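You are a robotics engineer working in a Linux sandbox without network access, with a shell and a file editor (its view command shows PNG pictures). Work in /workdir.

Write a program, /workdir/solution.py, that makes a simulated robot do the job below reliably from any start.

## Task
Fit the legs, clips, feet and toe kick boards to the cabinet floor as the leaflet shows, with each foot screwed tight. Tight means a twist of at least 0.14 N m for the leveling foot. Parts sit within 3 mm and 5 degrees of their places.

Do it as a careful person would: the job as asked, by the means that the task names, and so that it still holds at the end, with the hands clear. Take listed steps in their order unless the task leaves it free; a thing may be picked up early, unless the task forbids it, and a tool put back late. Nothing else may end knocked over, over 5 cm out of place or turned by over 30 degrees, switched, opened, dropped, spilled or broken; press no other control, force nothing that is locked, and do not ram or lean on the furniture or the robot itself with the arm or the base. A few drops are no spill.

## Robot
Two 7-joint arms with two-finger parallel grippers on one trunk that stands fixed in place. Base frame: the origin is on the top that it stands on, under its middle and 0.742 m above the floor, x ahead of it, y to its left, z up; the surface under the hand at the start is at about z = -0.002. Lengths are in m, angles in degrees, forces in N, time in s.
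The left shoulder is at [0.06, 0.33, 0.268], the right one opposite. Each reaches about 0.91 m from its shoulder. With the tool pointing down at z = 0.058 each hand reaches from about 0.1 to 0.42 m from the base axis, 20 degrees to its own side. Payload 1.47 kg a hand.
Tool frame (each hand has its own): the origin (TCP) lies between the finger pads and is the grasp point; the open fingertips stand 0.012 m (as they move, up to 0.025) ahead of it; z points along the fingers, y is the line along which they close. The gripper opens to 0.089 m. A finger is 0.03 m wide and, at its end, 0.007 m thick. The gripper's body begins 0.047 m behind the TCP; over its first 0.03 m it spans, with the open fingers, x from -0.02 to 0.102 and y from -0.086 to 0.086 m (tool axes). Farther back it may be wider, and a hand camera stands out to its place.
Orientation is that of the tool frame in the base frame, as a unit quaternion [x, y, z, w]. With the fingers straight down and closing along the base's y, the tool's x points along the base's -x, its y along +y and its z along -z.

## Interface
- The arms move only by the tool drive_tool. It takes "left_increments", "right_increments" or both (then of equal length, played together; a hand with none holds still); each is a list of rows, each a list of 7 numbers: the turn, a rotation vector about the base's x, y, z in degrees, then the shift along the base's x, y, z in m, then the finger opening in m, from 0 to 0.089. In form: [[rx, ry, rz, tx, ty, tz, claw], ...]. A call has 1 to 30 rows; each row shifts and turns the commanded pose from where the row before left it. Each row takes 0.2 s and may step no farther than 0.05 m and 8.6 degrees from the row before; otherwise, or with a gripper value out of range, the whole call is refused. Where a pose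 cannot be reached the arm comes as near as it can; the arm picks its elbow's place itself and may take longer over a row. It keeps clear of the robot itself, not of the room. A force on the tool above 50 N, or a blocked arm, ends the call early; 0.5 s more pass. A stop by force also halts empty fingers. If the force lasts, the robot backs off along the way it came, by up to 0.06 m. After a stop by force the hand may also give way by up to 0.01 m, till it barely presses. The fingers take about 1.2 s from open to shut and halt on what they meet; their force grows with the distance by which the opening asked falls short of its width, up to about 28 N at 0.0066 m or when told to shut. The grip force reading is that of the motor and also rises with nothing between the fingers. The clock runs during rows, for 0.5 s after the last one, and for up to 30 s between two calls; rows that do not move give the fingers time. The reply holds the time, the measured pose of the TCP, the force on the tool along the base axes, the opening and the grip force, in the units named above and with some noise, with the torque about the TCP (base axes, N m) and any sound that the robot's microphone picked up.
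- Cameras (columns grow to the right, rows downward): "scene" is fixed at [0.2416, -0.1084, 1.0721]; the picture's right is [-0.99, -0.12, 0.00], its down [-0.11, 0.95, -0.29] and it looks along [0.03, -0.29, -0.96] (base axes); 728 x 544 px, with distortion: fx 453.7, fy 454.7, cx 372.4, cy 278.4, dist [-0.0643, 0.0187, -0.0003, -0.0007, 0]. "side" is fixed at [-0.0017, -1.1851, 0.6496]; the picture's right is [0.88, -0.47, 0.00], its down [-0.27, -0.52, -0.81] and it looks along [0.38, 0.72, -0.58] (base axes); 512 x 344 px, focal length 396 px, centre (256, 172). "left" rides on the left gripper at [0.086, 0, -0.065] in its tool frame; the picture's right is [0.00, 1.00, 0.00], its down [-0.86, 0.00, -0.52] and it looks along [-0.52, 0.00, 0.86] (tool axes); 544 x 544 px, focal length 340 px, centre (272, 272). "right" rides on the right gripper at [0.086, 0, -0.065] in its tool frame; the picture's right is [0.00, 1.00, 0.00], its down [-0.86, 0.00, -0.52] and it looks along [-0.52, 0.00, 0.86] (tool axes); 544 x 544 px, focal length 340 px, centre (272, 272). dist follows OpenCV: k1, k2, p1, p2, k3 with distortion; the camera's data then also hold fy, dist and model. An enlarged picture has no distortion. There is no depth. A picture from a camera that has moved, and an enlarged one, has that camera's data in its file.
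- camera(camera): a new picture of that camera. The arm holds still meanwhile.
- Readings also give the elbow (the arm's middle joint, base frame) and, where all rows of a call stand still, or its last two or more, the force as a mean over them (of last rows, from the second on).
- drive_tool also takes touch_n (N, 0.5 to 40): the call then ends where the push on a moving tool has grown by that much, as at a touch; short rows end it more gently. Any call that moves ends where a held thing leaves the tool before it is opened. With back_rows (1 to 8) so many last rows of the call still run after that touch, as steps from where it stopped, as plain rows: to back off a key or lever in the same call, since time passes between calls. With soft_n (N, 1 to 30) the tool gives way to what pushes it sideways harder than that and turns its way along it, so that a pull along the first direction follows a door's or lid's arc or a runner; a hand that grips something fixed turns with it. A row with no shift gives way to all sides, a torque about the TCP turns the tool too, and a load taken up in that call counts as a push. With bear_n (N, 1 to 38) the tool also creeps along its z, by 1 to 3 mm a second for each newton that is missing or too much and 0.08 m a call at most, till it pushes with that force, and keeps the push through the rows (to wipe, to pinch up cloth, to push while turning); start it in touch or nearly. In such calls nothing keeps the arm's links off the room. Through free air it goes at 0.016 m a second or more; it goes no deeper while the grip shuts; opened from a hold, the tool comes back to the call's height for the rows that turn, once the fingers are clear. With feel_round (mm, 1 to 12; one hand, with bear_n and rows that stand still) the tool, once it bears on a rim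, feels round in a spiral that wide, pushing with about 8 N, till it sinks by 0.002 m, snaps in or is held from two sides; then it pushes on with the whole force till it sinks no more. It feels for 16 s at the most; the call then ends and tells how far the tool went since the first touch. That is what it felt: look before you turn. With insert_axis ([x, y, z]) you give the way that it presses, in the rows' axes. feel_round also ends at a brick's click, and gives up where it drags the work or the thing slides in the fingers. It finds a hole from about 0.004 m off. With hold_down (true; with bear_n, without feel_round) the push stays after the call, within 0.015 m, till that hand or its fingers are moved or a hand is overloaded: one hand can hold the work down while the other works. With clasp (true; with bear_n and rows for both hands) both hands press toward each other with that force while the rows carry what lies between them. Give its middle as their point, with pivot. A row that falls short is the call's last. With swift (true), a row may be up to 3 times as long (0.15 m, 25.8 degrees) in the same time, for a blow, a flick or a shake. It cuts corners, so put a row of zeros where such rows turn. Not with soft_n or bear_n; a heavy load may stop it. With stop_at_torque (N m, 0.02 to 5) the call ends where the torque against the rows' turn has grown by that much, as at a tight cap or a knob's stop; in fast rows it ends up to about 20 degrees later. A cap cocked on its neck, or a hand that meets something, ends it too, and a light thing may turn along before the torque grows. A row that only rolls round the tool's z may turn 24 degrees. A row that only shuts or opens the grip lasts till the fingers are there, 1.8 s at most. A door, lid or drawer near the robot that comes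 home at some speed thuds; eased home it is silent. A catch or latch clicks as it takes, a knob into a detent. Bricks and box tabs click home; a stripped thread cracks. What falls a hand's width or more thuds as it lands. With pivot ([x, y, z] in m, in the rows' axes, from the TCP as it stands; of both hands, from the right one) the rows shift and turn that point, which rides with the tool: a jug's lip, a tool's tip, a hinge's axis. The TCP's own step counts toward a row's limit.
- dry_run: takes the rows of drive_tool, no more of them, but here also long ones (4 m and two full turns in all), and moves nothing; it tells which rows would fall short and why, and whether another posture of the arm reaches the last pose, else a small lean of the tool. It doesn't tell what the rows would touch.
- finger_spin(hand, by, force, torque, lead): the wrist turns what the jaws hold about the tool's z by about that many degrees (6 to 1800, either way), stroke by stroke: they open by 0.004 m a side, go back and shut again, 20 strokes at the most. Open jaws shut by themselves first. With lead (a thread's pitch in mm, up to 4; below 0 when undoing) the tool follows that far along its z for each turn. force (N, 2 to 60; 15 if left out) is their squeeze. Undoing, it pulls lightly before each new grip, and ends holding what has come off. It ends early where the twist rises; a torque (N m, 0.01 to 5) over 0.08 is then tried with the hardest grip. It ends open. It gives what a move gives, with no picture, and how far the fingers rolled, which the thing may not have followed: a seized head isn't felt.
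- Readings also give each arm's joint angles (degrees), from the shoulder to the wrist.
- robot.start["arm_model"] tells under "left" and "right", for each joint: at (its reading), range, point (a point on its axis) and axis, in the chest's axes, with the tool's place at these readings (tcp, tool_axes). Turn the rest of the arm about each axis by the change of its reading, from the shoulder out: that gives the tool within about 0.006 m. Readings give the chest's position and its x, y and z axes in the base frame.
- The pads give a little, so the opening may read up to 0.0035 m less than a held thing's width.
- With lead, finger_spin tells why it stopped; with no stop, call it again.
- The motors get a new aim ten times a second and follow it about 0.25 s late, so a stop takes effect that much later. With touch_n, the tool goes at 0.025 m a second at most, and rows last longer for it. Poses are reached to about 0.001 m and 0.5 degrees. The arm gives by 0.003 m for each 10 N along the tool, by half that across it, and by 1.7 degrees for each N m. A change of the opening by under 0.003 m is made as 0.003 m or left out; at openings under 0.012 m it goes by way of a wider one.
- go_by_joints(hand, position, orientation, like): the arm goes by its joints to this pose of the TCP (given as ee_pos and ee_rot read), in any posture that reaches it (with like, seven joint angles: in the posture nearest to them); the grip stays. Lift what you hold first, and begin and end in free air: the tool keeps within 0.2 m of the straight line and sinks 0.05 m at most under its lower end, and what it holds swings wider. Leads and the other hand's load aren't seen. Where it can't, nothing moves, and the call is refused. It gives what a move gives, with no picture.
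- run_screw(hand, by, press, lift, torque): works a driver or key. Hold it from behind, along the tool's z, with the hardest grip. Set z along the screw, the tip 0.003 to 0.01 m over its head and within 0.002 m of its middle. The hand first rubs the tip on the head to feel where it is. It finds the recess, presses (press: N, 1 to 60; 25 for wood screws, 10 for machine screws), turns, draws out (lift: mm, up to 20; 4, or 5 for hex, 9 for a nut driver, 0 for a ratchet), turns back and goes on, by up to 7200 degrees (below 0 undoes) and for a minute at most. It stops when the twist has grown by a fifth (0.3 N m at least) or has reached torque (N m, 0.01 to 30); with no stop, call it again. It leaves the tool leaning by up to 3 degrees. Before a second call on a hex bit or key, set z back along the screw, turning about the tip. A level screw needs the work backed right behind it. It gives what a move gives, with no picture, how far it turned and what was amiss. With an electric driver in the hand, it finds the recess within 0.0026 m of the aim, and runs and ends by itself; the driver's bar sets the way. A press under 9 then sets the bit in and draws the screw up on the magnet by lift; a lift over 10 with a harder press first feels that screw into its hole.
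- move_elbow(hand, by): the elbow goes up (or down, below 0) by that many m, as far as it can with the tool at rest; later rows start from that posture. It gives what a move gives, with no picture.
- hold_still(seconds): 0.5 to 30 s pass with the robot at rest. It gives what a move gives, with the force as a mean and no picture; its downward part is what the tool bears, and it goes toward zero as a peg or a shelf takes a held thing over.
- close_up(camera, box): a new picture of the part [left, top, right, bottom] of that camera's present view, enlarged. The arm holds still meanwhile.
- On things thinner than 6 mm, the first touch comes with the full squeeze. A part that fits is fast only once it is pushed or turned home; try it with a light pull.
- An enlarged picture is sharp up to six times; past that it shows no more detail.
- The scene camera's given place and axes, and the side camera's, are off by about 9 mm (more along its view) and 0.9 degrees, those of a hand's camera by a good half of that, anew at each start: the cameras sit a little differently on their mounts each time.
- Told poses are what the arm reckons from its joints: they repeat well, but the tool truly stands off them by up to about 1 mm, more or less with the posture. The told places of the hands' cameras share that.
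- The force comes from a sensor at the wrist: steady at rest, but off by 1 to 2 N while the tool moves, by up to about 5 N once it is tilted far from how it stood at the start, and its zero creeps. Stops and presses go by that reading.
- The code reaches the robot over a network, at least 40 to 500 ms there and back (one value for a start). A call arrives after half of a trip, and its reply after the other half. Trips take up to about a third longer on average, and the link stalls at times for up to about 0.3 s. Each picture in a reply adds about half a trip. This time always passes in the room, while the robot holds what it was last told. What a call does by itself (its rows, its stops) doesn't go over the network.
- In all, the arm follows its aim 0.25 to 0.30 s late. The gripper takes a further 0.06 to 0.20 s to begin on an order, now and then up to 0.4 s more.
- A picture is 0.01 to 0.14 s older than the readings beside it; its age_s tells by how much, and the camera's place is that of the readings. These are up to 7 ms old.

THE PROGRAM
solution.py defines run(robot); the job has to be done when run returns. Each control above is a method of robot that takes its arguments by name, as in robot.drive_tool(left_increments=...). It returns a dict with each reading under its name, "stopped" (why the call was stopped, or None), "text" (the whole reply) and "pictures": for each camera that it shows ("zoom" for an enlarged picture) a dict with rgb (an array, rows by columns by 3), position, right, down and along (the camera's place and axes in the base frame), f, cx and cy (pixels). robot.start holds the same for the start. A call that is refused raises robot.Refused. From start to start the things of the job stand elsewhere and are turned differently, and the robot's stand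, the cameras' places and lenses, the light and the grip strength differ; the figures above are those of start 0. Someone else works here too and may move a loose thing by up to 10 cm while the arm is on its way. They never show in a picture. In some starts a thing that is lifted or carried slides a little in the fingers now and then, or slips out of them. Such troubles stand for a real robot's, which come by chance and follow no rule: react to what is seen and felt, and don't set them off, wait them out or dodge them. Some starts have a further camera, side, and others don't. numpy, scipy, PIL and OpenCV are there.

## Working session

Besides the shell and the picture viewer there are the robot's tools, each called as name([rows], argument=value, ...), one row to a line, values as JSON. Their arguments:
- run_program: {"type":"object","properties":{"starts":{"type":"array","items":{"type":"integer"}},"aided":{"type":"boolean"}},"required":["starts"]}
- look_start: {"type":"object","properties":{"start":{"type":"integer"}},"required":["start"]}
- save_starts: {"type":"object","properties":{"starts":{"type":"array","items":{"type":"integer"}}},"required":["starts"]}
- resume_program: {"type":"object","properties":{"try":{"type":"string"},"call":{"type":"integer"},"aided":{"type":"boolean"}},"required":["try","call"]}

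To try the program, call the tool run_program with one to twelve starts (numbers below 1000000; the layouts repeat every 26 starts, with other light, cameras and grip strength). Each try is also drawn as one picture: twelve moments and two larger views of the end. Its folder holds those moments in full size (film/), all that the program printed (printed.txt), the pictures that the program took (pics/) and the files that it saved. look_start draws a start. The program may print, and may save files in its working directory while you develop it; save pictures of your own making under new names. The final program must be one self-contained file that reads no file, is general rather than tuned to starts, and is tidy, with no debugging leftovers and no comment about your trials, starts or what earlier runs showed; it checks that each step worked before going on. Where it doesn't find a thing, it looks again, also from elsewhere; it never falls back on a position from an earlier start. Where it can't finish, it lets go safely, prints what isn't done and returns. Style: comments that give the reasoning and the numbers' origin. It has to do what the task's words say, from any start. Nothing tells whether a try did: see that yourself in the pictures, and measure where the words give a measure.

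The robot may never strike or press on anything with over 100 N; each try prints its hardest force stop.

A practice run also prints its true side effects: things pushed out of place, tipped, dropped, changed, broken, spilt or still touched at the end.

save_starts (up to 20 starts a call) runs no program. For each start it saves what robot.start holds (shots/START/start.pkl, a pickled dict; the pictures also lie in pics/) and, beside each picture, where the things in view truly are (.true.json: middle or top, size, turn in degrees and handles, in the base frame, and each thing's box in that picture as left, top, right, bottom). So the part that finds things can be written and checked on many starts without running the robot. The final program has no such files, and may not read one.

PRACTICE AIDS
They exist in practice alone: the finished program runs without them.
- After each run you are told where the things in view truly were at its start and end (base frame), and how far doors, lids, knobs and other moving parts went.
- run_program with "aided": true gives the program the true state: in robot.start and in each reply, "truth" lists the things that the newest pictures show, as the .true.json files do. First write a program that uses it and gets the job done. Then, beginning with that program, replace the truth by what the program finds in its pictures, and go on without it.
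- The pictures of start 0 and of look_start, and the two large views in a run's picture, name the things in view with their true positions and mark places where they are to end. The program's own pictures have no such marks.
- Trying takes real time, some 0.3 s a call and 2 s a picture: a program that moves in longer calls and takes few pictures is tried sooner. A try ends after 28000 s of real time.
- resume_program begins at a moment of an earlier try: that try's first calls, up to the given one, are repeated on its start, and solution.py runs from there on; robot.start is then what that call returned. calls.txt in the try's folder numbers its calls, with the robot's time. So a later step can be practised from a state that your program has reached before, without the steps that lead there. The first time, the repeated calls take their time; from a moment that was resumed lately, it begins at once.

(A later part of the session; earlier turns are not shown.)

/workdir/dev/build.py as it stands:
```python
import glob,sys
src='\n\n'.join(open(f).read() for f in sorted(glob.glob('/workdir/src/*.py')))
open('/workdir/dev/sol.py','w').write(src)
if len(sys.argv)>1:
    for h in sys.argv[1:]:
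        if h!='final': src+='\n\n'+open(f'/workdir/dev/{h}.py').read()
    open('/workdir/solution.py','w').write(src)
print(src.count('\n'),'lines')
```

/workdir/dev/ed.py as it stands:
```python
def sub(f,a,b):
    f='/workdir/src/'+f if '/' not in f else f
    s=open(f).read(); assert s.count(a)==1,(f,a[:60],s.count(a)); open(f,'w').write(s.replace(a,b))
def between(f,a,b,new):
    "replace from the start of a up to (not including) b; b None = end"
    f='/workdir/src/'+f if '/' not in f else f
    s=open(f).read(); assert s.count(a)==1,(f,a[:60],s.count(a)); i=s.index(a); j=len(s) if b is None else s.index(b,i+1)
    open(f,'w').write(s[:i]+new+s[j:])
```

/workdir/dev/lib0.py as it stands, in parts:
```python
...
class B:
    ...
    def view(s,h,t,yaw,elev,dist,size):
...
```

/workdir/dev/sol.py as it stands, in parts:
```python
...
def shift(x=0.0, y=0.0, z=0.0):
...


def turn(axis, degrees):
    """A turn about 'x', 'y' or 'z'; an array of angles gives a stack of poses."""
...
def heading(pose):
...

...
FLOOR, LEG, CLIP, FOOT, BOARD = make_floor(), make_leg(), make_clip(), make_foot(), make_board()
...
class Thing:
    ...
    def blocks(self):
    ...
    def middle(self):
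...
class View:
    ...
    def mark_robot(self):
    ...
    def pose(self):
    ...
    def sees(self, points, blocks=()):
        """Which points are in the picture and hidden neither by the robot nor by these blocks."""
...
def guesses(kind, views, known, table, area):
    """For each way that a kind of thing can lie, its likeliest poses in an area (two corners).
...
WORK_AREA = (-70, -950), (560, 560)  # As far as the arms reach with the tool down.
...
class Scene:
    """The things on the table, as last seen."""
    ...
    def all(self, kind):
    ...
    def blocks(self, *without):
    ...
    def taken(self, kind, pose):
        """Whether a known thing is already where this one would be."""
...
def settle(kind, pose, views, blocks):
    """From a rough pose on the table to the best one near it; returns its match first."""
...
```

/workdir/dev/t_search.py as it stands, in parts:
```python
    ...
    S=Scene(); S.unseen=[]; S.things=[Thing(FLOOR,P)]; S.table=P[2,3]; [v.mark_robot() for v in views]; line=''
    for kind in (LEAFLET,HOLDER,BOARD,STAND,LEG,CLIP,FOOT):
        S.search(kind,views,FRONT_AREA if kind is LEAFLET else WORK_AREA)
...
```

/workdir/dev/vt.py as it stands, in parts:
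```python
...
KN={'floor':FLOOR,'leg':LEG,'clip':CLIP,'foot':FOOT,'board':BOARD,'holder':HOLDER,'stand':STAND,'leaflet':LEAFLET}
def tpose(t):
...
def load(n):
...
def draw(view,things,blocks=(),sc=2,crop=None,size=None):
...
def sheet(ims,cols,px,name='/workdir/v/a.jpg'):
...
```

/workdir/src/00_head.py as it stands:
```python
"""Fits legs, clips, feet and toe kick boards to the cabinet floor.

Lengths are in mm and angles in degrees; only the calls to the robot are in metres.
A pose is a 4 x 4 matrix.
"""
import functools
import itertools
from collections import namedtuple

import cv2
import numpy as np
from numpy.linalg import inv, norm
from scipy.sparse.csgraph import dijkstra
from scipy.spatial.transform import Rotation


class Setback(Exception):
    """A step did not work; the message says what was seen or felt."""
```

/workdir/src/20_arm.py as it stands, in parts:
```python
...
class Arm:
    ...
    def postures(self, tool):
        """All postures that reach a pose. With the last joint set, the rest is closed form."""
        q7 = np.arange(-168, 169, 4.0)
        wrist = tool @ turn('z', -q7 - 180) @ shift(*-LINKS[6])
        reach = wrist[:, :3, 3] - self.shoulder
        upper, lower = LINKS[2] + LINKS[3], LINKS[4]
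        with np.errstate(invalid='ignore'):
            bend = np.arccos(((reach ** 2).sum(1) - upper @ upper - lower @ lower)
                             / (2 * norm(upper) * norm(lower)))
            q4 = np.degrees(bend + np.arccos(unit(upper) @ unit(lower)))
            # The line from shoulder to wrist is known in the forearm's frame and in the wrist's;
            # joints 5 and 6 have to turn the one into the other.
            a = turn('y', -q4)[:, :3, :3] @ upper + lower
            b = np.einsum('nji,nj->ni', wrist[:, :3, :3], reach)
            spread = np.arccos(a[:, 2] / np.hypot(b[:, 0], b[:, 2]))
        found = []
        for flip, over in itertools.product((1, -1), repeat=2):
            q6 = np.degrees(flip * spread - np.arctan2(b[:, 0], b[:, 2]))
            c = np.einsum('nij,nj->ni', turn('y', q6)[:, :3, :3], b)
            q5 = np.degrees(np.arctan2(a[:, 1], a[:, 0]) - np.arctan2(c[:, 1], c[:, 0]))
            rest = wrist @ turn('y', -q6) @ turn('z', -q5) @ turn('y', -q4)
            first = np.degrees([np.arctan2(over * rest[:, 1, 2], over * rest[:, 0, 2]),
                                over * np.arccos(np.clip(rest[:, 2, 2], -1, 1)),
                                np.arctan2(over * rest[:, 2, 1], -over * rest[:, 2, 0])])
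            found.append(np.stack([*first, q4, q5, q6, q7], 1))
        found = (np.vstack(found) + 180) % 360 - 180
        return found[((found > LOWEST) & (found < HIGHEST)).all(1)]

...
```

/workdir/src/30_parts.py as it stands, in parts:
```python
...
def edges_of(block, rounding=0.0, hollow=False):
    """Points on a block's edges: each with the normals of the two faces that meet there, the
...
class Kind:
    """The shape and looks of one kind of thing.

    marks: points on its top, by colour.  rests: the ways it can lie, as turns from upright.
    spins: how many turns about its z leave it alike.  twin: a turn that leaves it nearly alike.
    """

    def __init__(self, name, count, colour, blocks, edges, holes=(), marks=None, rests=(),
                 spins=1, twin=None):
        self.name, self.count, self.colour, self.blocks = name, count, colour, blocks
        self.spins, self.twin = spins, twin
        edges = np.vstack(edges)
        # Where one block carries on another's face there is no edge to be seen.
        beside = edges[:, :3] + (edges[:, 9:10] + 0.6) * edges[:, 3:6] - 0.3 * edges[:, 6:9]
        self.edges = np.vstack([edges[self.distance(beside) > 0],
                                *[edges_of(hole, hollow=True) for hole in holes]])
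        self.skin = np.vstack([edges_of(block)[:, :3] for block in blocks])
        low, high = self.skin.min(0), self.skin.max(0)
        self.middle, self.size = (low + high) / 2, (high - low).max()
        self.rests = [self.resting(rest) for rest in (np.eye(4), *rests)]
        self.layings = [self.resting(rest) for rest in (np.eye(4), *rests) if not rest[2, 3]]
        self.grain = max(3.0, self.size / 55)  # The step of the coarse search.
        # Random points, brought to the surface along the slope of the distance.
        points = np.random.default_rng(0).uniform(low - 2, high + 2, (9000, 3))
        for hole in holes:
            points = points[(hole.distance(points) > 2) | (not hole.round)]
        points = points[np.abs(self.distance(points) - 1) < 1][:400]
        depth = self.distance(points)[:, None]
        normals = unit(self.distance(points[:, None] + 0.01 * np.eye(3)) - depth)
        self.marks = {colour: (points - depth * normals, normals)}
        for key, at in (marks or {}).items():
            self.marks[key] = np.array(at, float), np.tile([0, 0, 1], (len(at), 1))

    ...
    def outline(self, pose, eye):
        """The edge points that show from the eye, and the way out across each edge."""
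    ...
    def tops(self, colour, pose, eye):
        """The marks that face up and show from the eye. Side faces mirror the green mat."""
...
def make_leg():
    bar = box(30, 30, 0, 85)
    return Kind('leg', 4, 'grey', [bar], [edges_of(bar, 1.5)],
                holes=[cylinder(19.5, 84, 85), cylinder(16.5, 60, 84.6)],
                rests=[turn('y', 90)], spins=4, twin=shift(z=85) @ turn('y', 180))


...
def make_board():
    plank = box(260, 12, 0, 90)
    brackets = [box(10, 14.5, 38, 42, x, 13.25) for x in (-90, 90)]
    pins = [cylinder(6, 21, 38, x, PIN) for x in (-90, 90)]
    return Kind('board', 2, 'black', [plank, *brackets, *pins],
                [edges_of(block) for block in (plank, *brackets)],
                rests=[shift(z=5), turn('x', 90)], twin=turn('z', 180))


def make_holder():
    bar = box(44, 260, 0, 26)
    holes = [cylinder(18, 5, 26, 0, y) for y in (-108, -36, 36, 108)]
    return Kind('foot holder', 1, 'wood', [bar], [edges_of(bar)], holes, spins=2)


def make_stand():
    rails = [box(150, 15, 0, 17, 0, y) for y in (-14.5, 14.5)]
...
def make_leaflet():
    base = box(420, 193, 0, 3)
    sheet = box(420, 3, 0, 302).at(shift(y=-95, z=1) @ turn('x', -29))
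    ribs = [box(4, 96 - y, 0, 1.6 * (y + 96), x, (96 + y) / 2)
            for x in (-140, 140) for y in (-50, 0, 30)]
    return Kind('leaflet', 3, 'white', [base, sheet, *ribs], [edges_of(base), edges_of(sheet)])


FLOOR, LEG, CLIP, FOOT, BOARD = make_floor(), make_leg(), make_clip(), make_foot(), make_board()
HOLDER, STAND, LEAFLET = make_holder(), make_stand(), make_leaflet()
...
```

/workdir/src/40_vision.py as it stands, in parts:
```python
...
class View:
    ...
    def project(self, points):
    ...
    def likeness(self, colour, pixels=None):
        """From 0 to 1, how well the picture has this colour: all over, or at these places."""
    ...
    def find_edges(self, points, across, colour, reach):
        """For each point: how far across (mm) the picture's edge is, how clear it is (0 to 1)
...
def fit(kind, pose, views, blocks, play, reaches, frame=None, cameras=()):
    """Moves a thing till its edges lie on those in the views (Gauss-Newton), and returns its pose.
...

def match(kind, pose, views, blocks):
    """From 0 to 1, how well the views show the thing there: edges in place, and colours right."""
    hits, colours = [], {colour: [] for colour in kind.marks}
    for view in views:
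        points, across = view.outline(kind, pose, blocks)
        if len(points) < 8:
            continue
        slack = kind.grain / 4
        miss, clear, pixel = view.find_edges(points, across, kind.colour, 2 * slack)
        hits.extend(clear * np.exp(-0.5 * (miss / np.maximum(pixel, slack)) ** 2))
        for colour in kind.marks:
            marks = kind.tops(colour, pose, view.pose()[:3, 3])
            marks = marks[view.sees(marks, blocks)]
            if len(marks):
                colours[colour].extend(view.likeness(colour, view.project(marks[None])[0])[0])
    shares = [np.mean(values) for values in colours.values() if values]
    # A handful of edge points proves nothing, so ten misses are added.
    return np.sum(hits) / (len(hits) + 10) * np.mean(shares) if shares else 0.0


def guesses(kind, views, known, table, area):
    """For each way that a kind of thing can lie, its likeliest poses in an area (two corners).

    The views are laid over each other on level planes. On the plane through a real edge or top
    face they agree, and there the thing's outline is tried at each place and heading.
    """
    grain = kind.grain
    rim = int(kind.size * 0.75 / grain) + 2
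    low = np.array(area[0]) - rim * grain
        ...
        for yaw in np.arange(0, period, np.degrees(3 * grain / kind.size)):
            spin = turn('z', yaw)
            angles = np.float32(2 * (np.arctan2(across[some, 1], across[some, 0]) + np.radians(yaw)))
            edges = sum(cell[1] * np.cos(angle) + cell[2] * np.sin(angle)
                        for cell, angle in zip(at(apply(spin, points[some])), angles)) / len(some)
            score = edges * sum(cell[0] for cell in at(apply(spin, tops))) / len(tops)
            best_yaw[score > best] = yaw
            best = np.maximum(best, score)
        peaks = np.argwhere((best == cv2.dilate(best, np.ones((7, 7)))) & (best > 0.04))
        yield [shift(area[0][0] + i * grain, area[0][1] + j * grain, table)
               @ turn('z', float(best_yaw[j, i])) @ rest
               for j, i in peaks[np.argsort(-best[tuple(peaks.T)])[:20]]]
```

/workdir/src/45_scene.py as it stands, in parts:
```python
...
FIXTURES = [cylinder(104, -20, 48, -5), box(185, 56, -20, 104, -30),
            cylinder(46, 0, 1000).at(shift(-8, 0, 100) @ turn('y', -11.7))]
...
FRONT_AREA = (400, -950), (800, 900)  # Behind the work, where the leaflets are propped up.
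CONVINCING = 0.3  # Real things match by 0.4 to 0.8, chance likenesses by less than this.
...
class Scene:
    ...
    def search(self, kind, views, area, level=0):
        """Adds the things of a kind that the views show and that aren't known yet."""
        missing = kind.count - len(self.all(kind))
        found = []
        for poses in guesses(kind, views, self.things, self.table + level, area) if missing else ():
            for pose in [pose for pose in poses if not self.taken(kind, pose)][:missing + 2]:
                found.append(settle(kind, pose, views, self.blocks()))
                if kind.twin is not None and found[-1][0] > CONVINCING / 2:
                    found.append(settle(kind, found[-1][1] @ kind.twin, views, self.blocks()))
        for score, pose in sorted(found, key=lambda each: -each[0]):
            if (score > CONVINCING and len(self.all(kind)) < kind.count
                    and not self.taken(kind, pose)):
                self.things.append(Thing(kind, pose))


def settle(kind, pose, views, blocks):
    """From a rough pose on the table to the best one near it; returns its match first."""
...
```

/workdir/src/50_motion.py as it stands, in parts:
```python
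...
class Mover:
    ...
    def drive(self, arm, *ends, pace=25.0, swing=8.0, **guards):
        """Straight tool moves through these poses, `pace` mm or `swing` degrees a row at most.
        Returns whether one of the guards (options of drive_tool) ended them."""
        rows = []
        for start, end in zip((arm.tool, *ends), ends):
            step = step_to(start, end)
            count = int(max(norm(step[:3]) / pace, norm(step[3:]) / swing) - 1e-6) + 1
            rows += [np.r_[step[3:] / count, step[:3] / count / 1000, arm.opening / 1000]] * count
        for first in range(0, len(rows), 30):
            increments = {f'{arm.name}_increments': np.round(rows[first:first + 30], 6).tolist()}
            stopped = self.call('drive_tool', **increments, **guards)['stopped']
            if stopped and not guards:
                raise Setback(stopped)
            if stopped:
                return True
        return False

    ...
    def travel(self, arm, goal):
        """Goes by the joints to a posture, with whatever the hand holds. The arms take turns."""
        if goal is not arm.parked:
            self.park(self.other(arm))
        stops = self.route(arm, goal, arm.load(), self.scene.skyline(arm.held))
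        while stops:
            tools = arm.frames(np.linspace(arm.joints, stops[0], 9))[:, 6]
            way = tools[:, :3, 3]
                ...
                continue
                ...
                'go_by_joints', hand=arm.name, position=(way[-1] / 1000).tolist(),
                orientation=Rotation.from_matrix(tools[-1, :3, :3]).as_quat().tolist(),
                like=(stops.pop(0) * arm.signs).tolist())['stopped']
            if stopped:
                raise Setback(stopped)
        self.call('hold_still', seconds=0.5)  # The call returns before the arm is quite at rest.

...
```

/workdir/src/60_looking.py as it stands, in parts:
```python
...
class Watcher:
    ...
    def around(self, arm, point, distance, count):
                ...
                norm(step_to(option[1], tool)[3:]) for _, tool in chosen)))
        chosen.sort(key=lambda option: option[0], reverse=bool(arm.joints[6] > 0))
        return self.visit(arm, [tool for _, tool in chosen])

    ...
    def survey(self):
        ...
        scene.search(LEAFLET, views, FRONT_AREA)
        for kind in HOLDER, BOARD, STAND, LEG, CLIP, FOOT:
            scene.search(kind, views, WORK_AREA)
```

```bash
cd /workdir && cat > /tmp/b.py <<'E'
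import sys; sys.path.insert(0,'/workdir/dev')
from vt import *
K={k.name:k for k in KN.values()}
n=23
views,cams,truth=load(n)
th,err=pickle.load(open(f'/tmp/fit{n}.pkl','rb'))
for k,c in cams.items(): c.error=err[k]
[v.mark_robot() for v in views]
S=Scene(); S.unseen=[]; S.things=[Thing(K[a],p) for a,p in th if a in('cabinet floor','leaflet','foot holder')]; S.table=S.things[0].pose[2,3]
for poses in guesses(BOARD,views,S.things,S.table,WORK_AREA):
    for p in poses[:3]:
        m,a=settle(BOARD,p,views,S.blocks()); m2,b=settle(BOARD,a@BOARD.twin,views,S.blocks())
        print(p[:3,3],'%.0f %.2f'%(heading(p),m),a[:3,3],'%.2f'%m2,b[:3,3],S.taken(BOARD,a),S.taken(BOARD,b))
print([(p[:3,3],heading(p)) for a,p in th if a=='board'])
E
python3 /tmp/b.py
```

```text
[ 203.32 -470.29   -2.5 ] -7 0.31 [ 204.7  -470.72    2.82] 0.42 [ 214.58 -471.78    2.82] False False
[300.14 -73.07  -2.5 ] 169 0.27 [303.55 -72.05   3.16] 0.37 [313.4  -74.59   3.16] False False
[ 261.14 -474.75   -2.5 ] 178 0.13 [ 258.32 -476.68   -2.5 ] 0.09 [ 258.17 -479.72   -2.5 ] False False
[ 228.45 -470.05    2.5 ] 175 0.29 [ 224.09 -471.51    2.5 ] 0.29 [ 225.   -471.53    2.5 ] False False
[324.16 -77.89   2.5 ] 166 0.32 [323.2  -77.25   2.5 ] 0.37 [313.48 -74.6    2.5 ] False False
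[300.53 -73.16   2.5 ] 166 0.27 [303.51 -72.15   2.5 ] 0.37 [313.35 -74.57   2.5 ] False False
[ 183.34 -248.25    3.5 ] 81 0.00 [ 186.98 -252.66    3.5 ] 0.01 [ 186.98 -252.68    3.5 ] True True
[ 418.98 -279.86    3.5 ] -97 0.00 [ 414.43 -282.41    3.5 ] 0.00 [ 414.41 -282.25    3.5 ] True True
[ 291.76 -269.59    3.5 ] 84 0.07 [ 293.65 -268.97    3.5 ] 0.00 [ 293.26 -268.6     3.5 ] True True
[(array([ 214.58, -471.78,    2.82]), np.float64(174.48924840162533)), (array([313.48, -74.6 ,   2.5 ]), np.float64(-14.234442145496736))]
```

```bash
cd /workdir && PYTHONPATH=dev python3 - <<'E'
from ed import *
sub('30_parts.py','''    spins: how many turns about its z leave it alike.  twin: a turn that leaves it nearly alike.
''','''    spins: how many turns about its z leave it alike.  twins: moves that leave it nearly alike.
''')
sub('30_parts.py','spins=1, twin=None):','spins=1, twins=()):')
sub('30_parts.py','self.spins, self.twin = spins, twin','self.spins, self.twins = spins, twins')
sub('30_parts.py',"twin=shift(z=85) @ turn('y', 180))","twins=[shift(z=85) @ turn('y', 180)])")
sub('30_parts.py',"twin=turn('z', 180))","twins=[shift(12), shift(-12), turn('z', 180)])")
sub('45_scene.py','''                found.append(settle(kind, pose, views, self.blocks()))
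                if kind.twin is not None and found[-1][0] > CONVINCING / 2:
                    found.append(settle(kind, found[-1][1] @ kind.twin, views, self.blocks()))
        for score, pose in sorted(found, key=lambda each: -each[0]):
''','''                best = settle(kind, pose, views, self.blocks())
                for twin in kind.twins if best[0] > CONVINCING / 2 else ():
                    best = max(best, settle(kind, best[1] @ twin, views, self.blocks()), key=first)
                found.append(best)
        for score, pose in sorted(found, key=first, reverse=True):
''')
sub('00_head.py','from collections import namedtuple\n','from collections import namedtuple\nfrom operator import itemgetter\n')
sub('00_head.py','''Rotation

''','''Rotation

first = itemgetter(0)

''')
sub('50_motion.py','''        for first in range(0, len(rows), 30):
            increments = {f'{arm.name}_increments': np.round(rows[first:first + 30], 6).tolist()}''','''        for i in range(0, len(rows), 30):
            increments = {f'{arm.name}_increments': np.round(rows[i:i + 30], 6).tolist()}''')
sub('20_arm.py','first = np.degrees([np.arctan2(over * rest[:, 1, 2], over * rest[:, 0, 2]),','three = np.degrees([np.arctan2(over * rest[:, 1, 2], over * rest[:, 0, 2]),')
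sub('20_arm.py','[*first, q4','[*three, q4')
sub('60_looking.py','for kind in HOLDER, BOARD, STAND, LEG, CLIP, FOOT:','for kind in BOARD, STAND, HOLDER, LEG, CLIP, FOOT:')
sub('60_looking.py','key=lambda option: option[0], reverse','key=first, reverse')
E
sed -i 's/(LEAFLET,HOLDER,BOARD,STAND,/(LEAFLET,BOARD,STAND,HOLDER,/' dev/t_search.py
python3 dev/build.py; export OMP_NUM_THREADS=1; python3 dev/t_search.py 1 4 21 & python3 dev/t_search.py 8 9 23; wait
```

```text
1351 lines
8 35s  |leaf 35 37 32X |boar 56 51 |stan 70 67 |hold 60 |leg 58 52 49 48 |clip 53 51 47 41 |foot 69 66 62 59
9 38s  |leaf 62 46 42X |boar 58 52 |stan 76 69 |hold 61 |leg 70 65 61 60 |clip 74 70 68 68 |foot 68 62 55 46t90
23 39s  |leaf 63 48 40X |boar 53 50 |stan 72 66 |hold 80 |leg 61 57 57 54 |clip 65 62 60 55 |foot 57 55 51:3t90
1 39s  |leaf 59 43X 44 |boar 56 54 |stan 73 69 |hold 82 |leg 64 62 59 58 |clip 77 77 76 63 |foot 67 62 59
4 37s  |leaf 53 52 46 |boar 55 51 |stan 78 68 |hold 86 |leg 63 62 58 56 |clip 80 75 75 73 |foot 66 64 63 52t51
21 37s  |leaf 45 46 42X |boar 51 48 |stan 74 68 |hold 81 |leg 66 63 58 56 |clip 74 74 70 61 |foot 64 63 51t51 47t51
```

```bash
cd /workdir && cat > dev/t_foot.py <<'E'
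import sys; sys.path.insert(0,'/workdir/dev')
from vt import *
K={k.name:k for k in KN.values()}; ims=[]
for n in map(int,sys.argv[1:]):
    views,cams,truth=load(n)
    th,err=pickle.load(open(f'/tmp/fit{n}.pkl','rb'))
    for k,c in cams.items(): c.error=err[k]
    [v.mark_robot() for v in views]
    S=Scene(); S.unseen=[]; S.things=[Thing(K[a],p) for a,p in th]; S.table=S.things[0].pose[2,3]
    for t in truth:
        c=1000*np.array(t['centre'])
        if 'foot' in t['name'] and 'holder' not in t['name'] and min(norm(x.middle()-c) for x in S.all(FOOT))>10:
            print(n,c)
            for g in guesses(FOOT,views,S.things,S.table,(c[:2]-30,c[:2]+30)):
                for p in g[:1]:
                    m,q=settle(FOOT,p,views,S.blocks())
                    print('  tilt %.0f off'%(np.degrees(np.arccos(p[2,2]))),Thing(FOOT,p).middle()-c,'taken',S.taken(FOOT,p),'match %.2f'%m,Thing(FOOT,q).middle()-c)
            V=[v for v in views if v.sees(c[None])[0]]; V.sort(key=lambda v:norm(v.pose()[:3,3]-c))
            for v in V[:4]: ims.append(draw(v,S.things,crop=c,size=200,sc=3))
sheet(ims,4,250)
E
rm -f v/a.jpg; python3 dev/t_foot.py 1 23
```

```text
1 [ 505. -607.    6.]
  tilt 0 off [ 0. -6.  2.] taken False match 0.28 [-0.66 -5.5  -0.95]
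  tilt 0 off [-9. -3.  7.] taken False match 0.15 [-10.06  -5.1    7.  ]
  tilt 51 off [-3.    0.   -0.75] taken False match 0.41 [-0.72  1.23 -0.75]
  tilt 90 off [-9.    9.    6.34] taken False match 0.13 [-9.51 10.61  6.34]
  tilt 180 off [ 0. -6.  2.] taken False match 0.22 [-0.78 -5.2   2.  ]Traceback (most recent call last):
  File "/workdir/dev/t_foot.py", line 19, in <module>
    for v in V[:4]: ims.append(draw(v,S.things,crop=c,size=200,sc=3))
                               ~~~~^^^^^^^^^^^^^^^^^^^^^^^^^^^^^^^^^
  File "/workdir/dev/vt.py", line 28, in draw
    for p in view.project(P)[0]: cv2.circle(im,tuple(int(x*16) for x in (p+.5)*sc-.5),16,(0,0,255),-1,cv2.LINE_AA,4)
             ~~~~~~~~~~~~^^^
  File "/workdir/dev/sol.py", line 576, in project
    local = (points - pose[:3, 3]) @ pose[:3, :3]
             ~~~~~~~^~~~~~~~~~~~~
ValueError: operands could not be broadcast together with shapes (0,) (3,) 
```

View /workdir/v/a.jpg

```text
The path /workdir/v/a.jpg does not exist. Please provide a valid path.
```

```bash
cd /workdir && PYTHONPATH=dev python3 - <<'E'
from ed import *
sub('40_vision.py','cv2.dilate(best, np.ones((7, 7)))','cv2.dilate(best, np.ones((11, 11)))')
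sub('45_scene.py','''                self.things.append(Thing(kind, pose))
''','''                self.things.append(Thing(kind, pose))
        if 0 < kind.count - len(self.all(kind)) < missing:
            self.search(kind, views, area, level)  # Clear finds may have crowded out faint ones.
''')
sub('45_scene.py','[:missing + 2]','[:missing + 1]')
sub('/workdir/dev/vt.py',"for p in view.project(P)[0]:","for p in (view.project(P)[0] if len(P) else ()):")
E
python3 dev/build.py; export OMP_NUM_THREADS=1; python3 dev/t_search.py 1 2 21 & python3 dev/t_search.py 13 9 23; wait
```

```text
1353 lines
1 33s  |leaf 59 43X 44 |boar 56 54 |stan 73 69 |hold 82 |leg 64 62 59 58 |clip 77 77 76 63 |foot 67 62 59 41t51
2 26s  |leaf 59 46 36X |boar 57 55 |stan 75 72 |hold 65 |leg 71 71 67 61 |clip 77 77 76 73 |foot 69 68 66 52t90
21 31s  |leaf 45 46 42X |boar 51 48 |stan 74 68 |hold 81 |leg 66 63 58 56 |clip 74 74 70 61 |foot 64 63 51t51 47t51
13 25s  |leaf 48:3 40X 32X |boar 53 52 |stan 68 65 |hold 81 |leg 68 63 60 59 |clip 75 75 73 64 |foot 64 55 53t90 52t51
9 32s  |leaf 61 47 |boar 58 52 |stan 76 69 |hold 61 |leg 70 65 61 60 |clip 74 70 68 68 |foot 68 62 55 46t90
23 38s  |leaf 63 48 40X |boar 52 50 |stan 72 66 |hold 80 |leg 61 57 57 54 |clip 65 62 60 55 |foot 57 55 51:3t90
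```

```bash
cd /workdir && sed -i 's/\[:missing + 1\]/[:missing + 2]/' src/45_scene.py && python3 dev/build.py && export OMP_NUM_THREADS=1 && (python3 dev/t_search.py 13 & rm -f v/a.jpg; python3 dev/t_foot.py 23; wait)
```

```text
1353 lines
23 [ 101. -530.   20.]
  tilt 0 off [-3.  3. -5.] taken False match 0.16 [-2.01  3.2  -5.  ]
  tilt 0 off [0. 3. 0.] taken False match 0.16 [1.96 4.   0.  ]
  tilt 51 off [-18.     0.    -7.75] taken False match 0.22 [-17.41  -0.39  -7.75]
  tilt 90 off [ 0.    0.   -0.66] taken False match 0.50 [ 0.73  0.4  -0.66]
  tilt 180 off [ 0.  0. -5.] taken False match 0.12 [ 1.16  2.08 -5.  ]
13 26s  |leaf 47:3 38X 30X |boar 53 52 |stan 68 65 |hold 81 |leg 68 63 60 59 |clip 75 75 73 64 |foot 64 55 53t90 52t51
```

```bash
cd /workdir && PYTHONPATH=dev python3 - <<'E'
from ed import *
sub('40_vision.py','cv2.dilate(best, np.ones((11, 11)))','cv2.dilate(best, np.ones((7, 7)))')
sub('40_vision.py','''def match(kind, pose, views, blocks):
    """From 0 to 1, how well the views show the thing there: edges in place, and colours right."""
''','''def match(kind, pose, views, blocks, rough=False):
    """From 0 to 1, how well the views show the thing there: edges in place, and colours right."""
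    slack = kind.grain * (0.75 if rough else 0.25)
''')
sub('40_vision.py','''        slack = kind.grain / 4
''','')
sub('45_scene.py','''            for pose in [pose for pose in poses if not self.taken(kind, pose)][:missing + 2]:
''','''            poses = sorted((pose for pose in poses if not self.taken(kind, pose)),
                           key=lambda pose: -match(kind, pose, views, self.blocks(), rough=True))
            for pose in poses[:missing + 2]:
''')
sub('30_parts.py',"[edges_of(base), edges_of(sheet)])","[edges_of(base), edges_of(sheet)],\n                twins=[shift(25), shift(-25)])")
E
python3 dev/build.py; export OMP_NUM_THREADS=1; python3 dev/t_search.py 0 2 13 16 1 4 & python3 dev/t_search.py 7 8 9 19 21 23; wait
```

```text
1356 lines
0 32s  |leaf 52 41 42 |boar 51 47 |stan 71 65 |hold 66 |leg 58 57 55 48 |clip 73:3 66 57 55 |foot 61t5 61 61 60
2 33s  |leaf 55 47 40X |boar 57 55 |stan 75 72 |hold 65 |leg 71 71 67 61 |clip 77 77 76 73 |foot 69 68 66 52t90
13 32s  |leaf 56X 56 48:3 |boar 53 52 |stan 68 65 |hold 81 |leg 68 63 60 59 |clip 75 75 73 64 |foot 64 55 53t90 52t51
16 32s  |leaf 57 45 41X |boar 64 54 |stan 71 70 |hold 44 |leg 68 68 64 61 |clip 77 70 68 66 |foot 66 64 62 60
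1 45s  |leaf 60 54 45X |boar 56 54 |stan 73 69 |hold 82 |leg 64 62 59 58 |clip 77 77 76 63 |foot 67 62 59 41t51
4 50s  |leaf 53 52 46 |boar 55 51 |stan 78 68 |hold 86 |leg 63 62 58 56 |clip 80 75 75 73 |foot 66 64 63 52t51
7 49s  |leaf 64 50:3 45X |boar 54 51 |stan 72 71 |hold 51 |leg 68 64 64 57 |clip 72 71 69 64 |foot 65 63 57 50t51
8 42s  |leaf 39 35 37 |boar 56 51 |stan 70 67 |hold 60 |leg 58 52 49 48 |clip 53 51Xt99 51 47 |foot 69 66 62 59
9 45s  |leaf 62 46 42X |boar 58 52 |stan 76 69 |hold 61 |leg 70 65 61 60 |clip 74 70 68 68 |foot 68 62 55 46t90
19 45s  |leaf 53 49 41X |boar 53 44 |stan 74 71 |hold 52X |leg 64 63 59 57 |clip 73 70 66 66 |foot 62 61 59 58
21 42s  |leaf 56 45 47 |boar 49 48 |stan 74 68 |hold 81 |leg 66 63 58 56 |clip 74 74 70 61 |foot 64 63 51t51 47t51
23 51s  |leaf 58 48 42:27 |boar 53 50 |stan 72 66 |hold 80 |leg 61 57 57 54 |clip 65 62 60 55 |foot 57 55 51:3t90
```

```bash
cd /workdir && cat > /tmp/b.py <<'E'
import sys; sys.path.insert(0,'/workdir/dev')
from vt import *
K={k.name:k for k in KN.values()}; ims=[]
def ld(n):
    views,cams,truth=load(n)
    th,err=pickle.load(open(f'/tmp/fit{n}.pkl','rb'))
    for k,c in cams.items(): c.error=err[k]
    [v.mark_robot() for v in views]
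    S=Scene(); S.unseen=[]; S.things=[Thing(K[a],p) for a,p in th]; S.table=S.things[0].pose[2,3]
    return views,S,truth
def show(views,S,c,size,k=4):
    V=[v for v in views if v.sees(c[None])[0]]; V.sort(key=lambda v:norm(v.pose()[:3,3]-c))
    for v in V[:k]: ims.append(draw(v,S.things,crop=c,size=size,sc=3))
views,S,truth=ld(8)
for t in S.all(CLIP): print(t.middle())
show(views,S,S.all(CLIP)[1].middle(),200,2); show(views,S,np.array([300,-820,6.]),420,2)
views,S,truth=ld(19); print(S.all(HOLDER)[0].middle(),[t['centre'] for t in truth if 'holder' in t['name']]); show(views,S,S.all(HOLDER)[0].middle(),420)
views,S,truth=ld(23); c=np.array([101,-530,20.]); show(views,S,c,200)
g=list(guesses(FOOT,views,S.things,S.table,WORK_AREA))[3]
print([(np.round(p[:2,3]).tolist(),round(match(FOOT,p,views,S.blocks(),True),2)) for p in g]); print([t.middle() for t in S.all(FOOT)])
sheet(ims,4,300)
E
rm -f v/a.jpg; python3 /tmp/b.py
```

```text
[ 138.68 -786.75    6.5 ]
[463.81 548.01  17.64]
[ 234.67 -880.97    6.5 ]
[ 378.95 -798.76    6.5 ]
[ 155.91 -561.22   11.5 ] [[0.229, -0.563, 0.011]]
[([357.0, -241.0], np.float64(0.15)), ([261.0, -172.0], np.float64(0.36)), ([237.0, -352.0], np.float64(0.33)), ([339.0, -364.0], np.float64(0.39)), ([342.0, -352.0], np.float64(0.1)), ([363.0, -187.0], np.float64(0.36)), ([257.0, -186.0], np.float64(0.03)), ([258.0, -165.0], np.float64(0.1)), ([365.0, -183.0], np.float64(0.27)), ([237.0, -342.0], np.float64(0.06)), ([283.0, -354.0], np.float64(0.16)), ([343.0, -353.0], np.float64(0.08)), ([364.0, -186.0], np.float64(0.06)), ([315.0, -177.0], np.float64(0.12)), ([120.0, -293.0], np.float64(0.14)), ([360.0, -256.0], np.float64(0.01)), ([120.0, 289.0], np.float64(0.14)), ([356.0, -182.0], np.float64(0.16)), ([288.0, -351.0], np.float64(0.06)),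 ([307.0, -174.0], np.float64(0.15))]
[array([  16.92, -582.66,   14.62]), array([ 278.22, -728.45,   15.  ]), array([ 360.41, -621.26,   19.34])]
```

View /workdir/v/a.jpg

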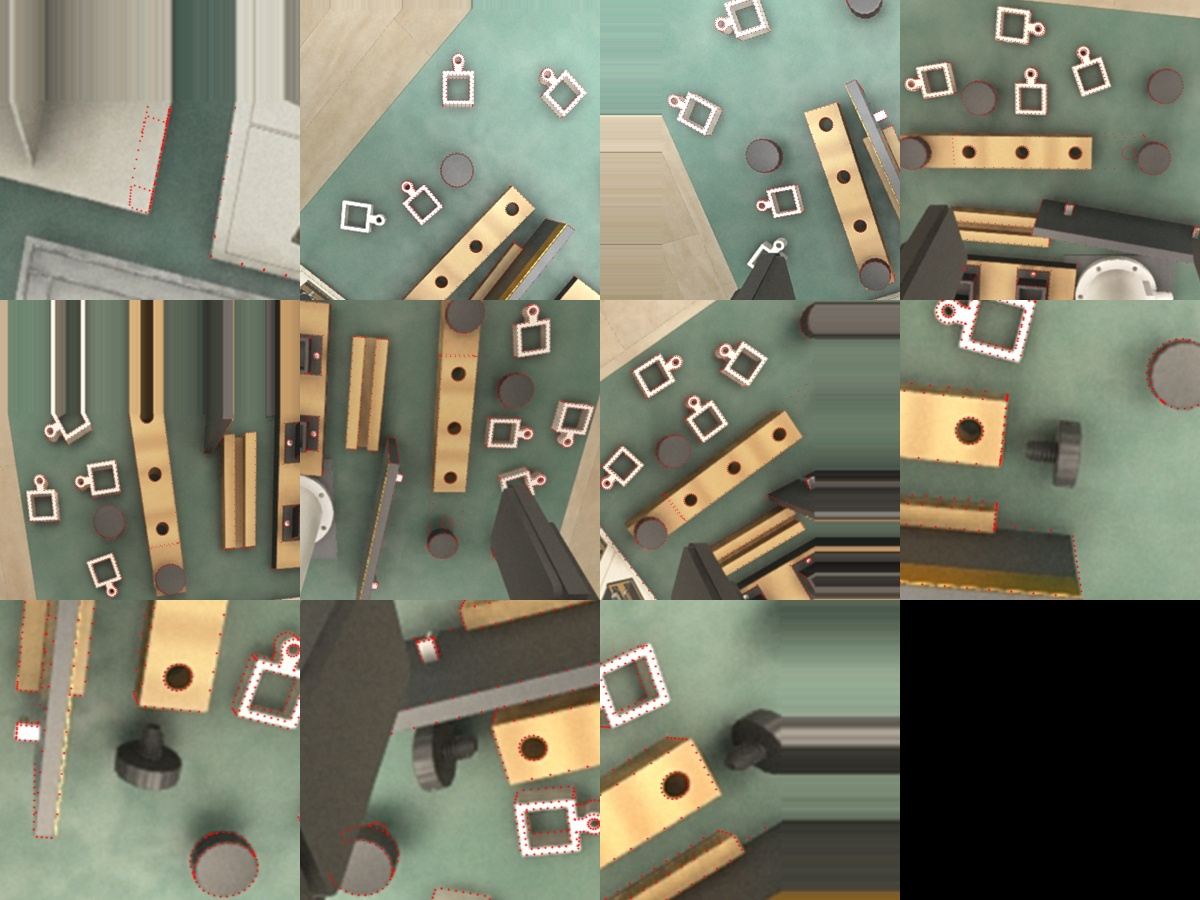

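```bash
cd /workdir && PYTHONPATH=dev python3 - <<'E'
from ed import *
between('40_vision.py','def match(','def guesses(','''def match(kind, pose, views, blocks, rough=False):
    """From 0 to 1, how well the views show the thing there: edges in place, and colours right."""
    slack = kind.grain * (0.75 if rough else 0.25)
    colours = {colour: [] for colour in kind.marks}
    # Edges are summed by their heading, so that one long line doesn't pass for a whole outline.
    # A handful of points proves nothing either, so ten misses are added.
    found, wanted = np.zeros((2, 2)), 5 * np.eye(2)
    for view in views:
        points, across = view.outline(kind, pose, blocks)
        if len(points) < 8:
            continue
        miss, clear, pixel = view.find_edges(points, across, kind.colour, 2 * slack)
        hits = clear * np.exp(-0.5 * (miss / np.maximum(pixel, slack)) ** 2)
        found += across[:, :2].T * hits @ across[:, :2]
        wanted += across[:, :2].T @ across[:, :2]
        for colour in kind.marks:
            marks = kind.tops(colour, pose, view.pose()[:3, 3])
            marks = marks[view.sees(marks, blocks)]
            if len(marks):
                colours[colour].extend(view.likeness(colour, view.project(marks[None])[0])[0])
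    shares = [np.mean(values) for values in colours.values() if values] or [0]
    return np.sqrt(abs(det(found)) / det(wanted)) * np.mean(shares)


''')
sub('00_head.py','import inv, norm','import det, inv, norm')
sub('40_vision.py','[:20]]]','[:80]]]')
sub('45_scene.py','''            poses = sorted((pose for pose in poses if not self.taken(kind, pose)),
                           key=lambda pose: -match(kind, pose, views, self.blocks(), rough=True))
''','''            poses = [pose for pose in poses if not self.taken(kind, pose)][:15]
            poses.sort(key=lambda pose: -match(kind, pose, views, self.blocks(), rough=True))
''')
sub('30_parts.py',"holes, spins=2)\n\n\ndef make_stand","holes, spins=2,\n                twins=[shift(y=72), shift(y=-72)])\n\n\ndef make_stand")
E
cat > dev/t_search.py <<'E'
import sys; sys.path.insert(0,'/workdir/dev')
from vt import *
LOG=[]; _s=sol.settle
def st(k,p,v,b):
    r=_s(k,p,v,b); LOG.append(r); return r
sol.settle=st
for n in map(int,sys.argv[1:]):
    views,cams,truth=load(n); t=time.time()
    tz=[1000*x['centre'][2]-19.5 for x in truth if x['name']=='cabinet floor'][0]
    g=next(guesses(FLOOR,views,[],tz,WORK_AREA))
    P=fit(FLOOR,g[0],views,FIXTURES,(20,20,.003,.003,.003,5),(16,12,8,5,3,2,1,1),cameras=list(cams.values()))
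    S=Scene(); S.unseen=[]; S.things=[Thing(FLOOR,P)]; S.table=P[2,3]; [v.mark_robot() for v in views]; line=''
    for kind in (LEAFLET,BOARD,STAND,HOLDER,LEG,CLIP,FOOT):
        LOG.clear(); S.search(kind,views,FRONT_AREA if kind is LEAFLET else WORK_AREA)
        TT=[1000*np.array(x['centre']) for x in truth if tpose(x)[0] is kind]; line+=' |'+kind.name.split()[-1][:4]
        for th in S.all(kind):
            p=th.pose; m=[a for a,b in LOG if b is p][0]; d=min([norm((th.middle()-c)) for c in TT]+[999])
            line+=' %d%s%s'%(100*m,'' if d<2.5 else ':%.0f'%d if d<30 else 'X','t%.0f'%np.degrees(np.arccos(p[2,2])) if p[2,2]<.999 else '')
        line+=' (%d)'%(100*max([a for a,b in LOG if not S.taken(kind,b)]+[0]))
    print(n,'%.0fs'%(time.time()-t),line)
    pickle.dump(([(t.kind.name,t.pose) for t in S.things],{k:c.error for k,c in cams.items()}),open(f'/tmp/fit{n}.pkl','wb'))
E
python3 dev/build.py; export OMP_NUM_THREADS=1; python3 dev/t_search.py 0 2 13 16 1 4 & python3 dev/t_search.py 7 8 9 19 21 23; wait
```

```text
1361 lines
0 33s  |leaf 51 42 37 (0) |boar 52 48 (13) |stan 71 63 (20) |hold 66 (0) |leg 56 56 55 48 (24) |clip 73:3 66 58 55 (11) |foot 61t5 60 60 59 (21)
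2 36s  |leaf 54X 50 46 (32) |boar 58 56 (8) |stan 75 71 (0) |hold 64 (0) |leg 71 70 66 60 (19) |clip 77 76 76 73 (13) |foot 68 67 65 51t90 (23)
13 33s  |leaf 55X 53 47:3 (0) |boar 55 52 (27) |stan 69 65 (21) |hold 80 (0) |leg 66 63 60 59 (23) |clip 74 74 73 64 (26) |foot 63 56 53t90 52t51 (31)
16 34s  |leaf 57 45 32X (0) |boar 64 55 (5) |stan 70 69 (23) |hold 43 (0) |leg 68 67 63 61 (23) |clip 77 69 68 66 (14) |foot 65 64 62 60 (32)
1 43s  |leaf 57 53 43 (34) |boar 56 55 (22) |stan 73 69 (28) |hold 83 (0) |leg 64 62 60 58 (21) |clip 77 77 76 64 (19) |foot 67 61 58 40t51 (29)
4 47s  |leaf 53 46 46 (24) |boar 56 50 (29) |stan 77 66 (27) |hold 85 (0) |leg 62 59 56 55 (15) |clip 79 74 74 73 (19) |foot 65 63 62 53t51 (19)
7 48s  |leaf 61 54X 49:3 (27) |boar 54 51 (8) |stan 71 70 (19) |hold 51 (0) |leg 67 63 63 56 (29) |clip 72 70 69 64 (30) |foot 64 62 55 50t51 (27)
8 40s  |leaf 37 35 33 (25) |boar 56 51 (20) |stan 72 64 (25) |hold 60 (0) |leg 57 51 48 46 (23) |clip 55 51 46 43 (40) |foot 68 65 62 58 (25)
9 48s  |leaf 58 45 31X (0) |boar 58 52 (8) |stan 76 68 (27) |hold 60 (0) |leg 69 65 62 60 (22) |clip 75 70 68 68 (44) |foot 68 61 55 46t90 (22)
19 42s  |leaf 49 48 58 (40) |boar 53 44 (13) |stan 74 72 (18) |hold 51 (9) |leg 64 61 59 56 (24) |clip 72 70 66 66 (19) |foot 62 61 61 57 (15)
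21 41s  |leaf 53 46 41 (29) |boar 50 48 (23) |stan 73 67 (21) |hold 81 (0) |leg 65 62 57 55 (26) |clip 74 74 71 61 (28) |foot 63 62 51t51 47t51 (22)
23 43s  |leaf 56 48 35X (27) |boar 53 50 (8) |stan 73 65 (24) |hold 79 (0) |leg 60 57 56 54 (26) |clip 66 61 59 57 (22) |foot 58 55 52:3t90 30:9t51 (18)
```

```bash
cd /workdir && cat >> dev/vt.py <<'E'
KK={k.name:k for k in KN.values()}
def ld(n):
    views,cams,truth=load(n)
    th,err=pickle.load(open(f'/tmp/fit{n}.pkl','rb'))
    for k,c in cams.items(): c.error=err[k]
    [v.mark_robot() for v in views]
    S=Scene(); S.unseen=[]; S.things=[Thing(KK[a],p) for a,p in th]; S.floor=S.things[0]; S.table=S.floor.pose[2,3]
    return views,S,truth
E
cat > /tmp/b.py <<'E'
import sys; sys.path.insert(0,'/workdir/dev')
from vt import *
ims=[]
for n in (8,9,16,23):
    views,S,truth=ld(n); print(n,[(t.pose[:2,3].round().tolist(),round(heading(t.pose))) for t in S.all(LEAFLET)])
    ims+=[draw(views[i],S.all(LEAFLET),sc=1) for i in (0,1)]
sheet(ims,4,380)
views,S,truth=ld(23); S.things.pop()
g=list(guesses(FOOT,views,S.things,S.table,WORK_AREA))[3]
print([(np.round(p[:2,3]).tolist()) for p in g if not S.taken(FOOT,p)])
E
rm -f v/a.jpg; python3 /tmp/b.py
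```

```text
8 [([541.0, 291.0], -84), ([644.0, -620.0], -81), ([588.0, -166.0], 96)]
9 [([590.0, 244.0], 91), ([607.0, -208.0], -85), ([592.0, 99.0], -89)]
16 [([580.0, 199.0], 86), ([551.0, -279.0], -93), ([585.0, 285.0], -94)]
23 [([567.0, -88.0], 84), ([522.0, -558.0], -97), ([607.0, 244.0], -97)]
[[357.0, -241.0], [342.0, -352.0], [257.0, -186.0], [283.0, -354.0], [315.0, -177.0], [120.0, -293.0], [360.0, -256.0], [120.0, 289.0], [288.0, -351.0], [307.0, -174.0], [269.0, -117.0], [371.0, -129.0], [307.0, -186.0], [210.0, -177.0], [391.0, -357.0], [118.0, -531.0], [120.0, 349.0], [189.0, -342.0], [123.0, -330.0], [412.0, -205.0], [392.0, 477.0], [213.0, -165.0], [120.0, -353.0], [371.0, 480.0], [538.0, 516.0], [455.0, 471.0], [422.0, 474.0], [14.0, 285.0], [63.0, -522.0], [373.0, 525.0], [385.0, 486.0], [-0.0, 270.0], [318.0, 489.0], [526.0, 528.0], [231.0, -403.0], [538.0, 476.0], [354.0, 385.0], [339.0, 504.0], [339.0, -415.0], [216.0, -388.0], [385.0, 504.0], [302.0, -242.0], [117.0, -286.0], [498.0, 459.0], [350.0, 373.0], [112.0, 282.0], [318.0, 531.0], [367.0, 555.0], [14.0, 420.0], [486.0, 480.0], [15.0, 236.0], [376.0, 384.0], [375.0, -243.0], [415.0, -267.0], [483.0, 453.0], [15.0, 365.0]]
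```

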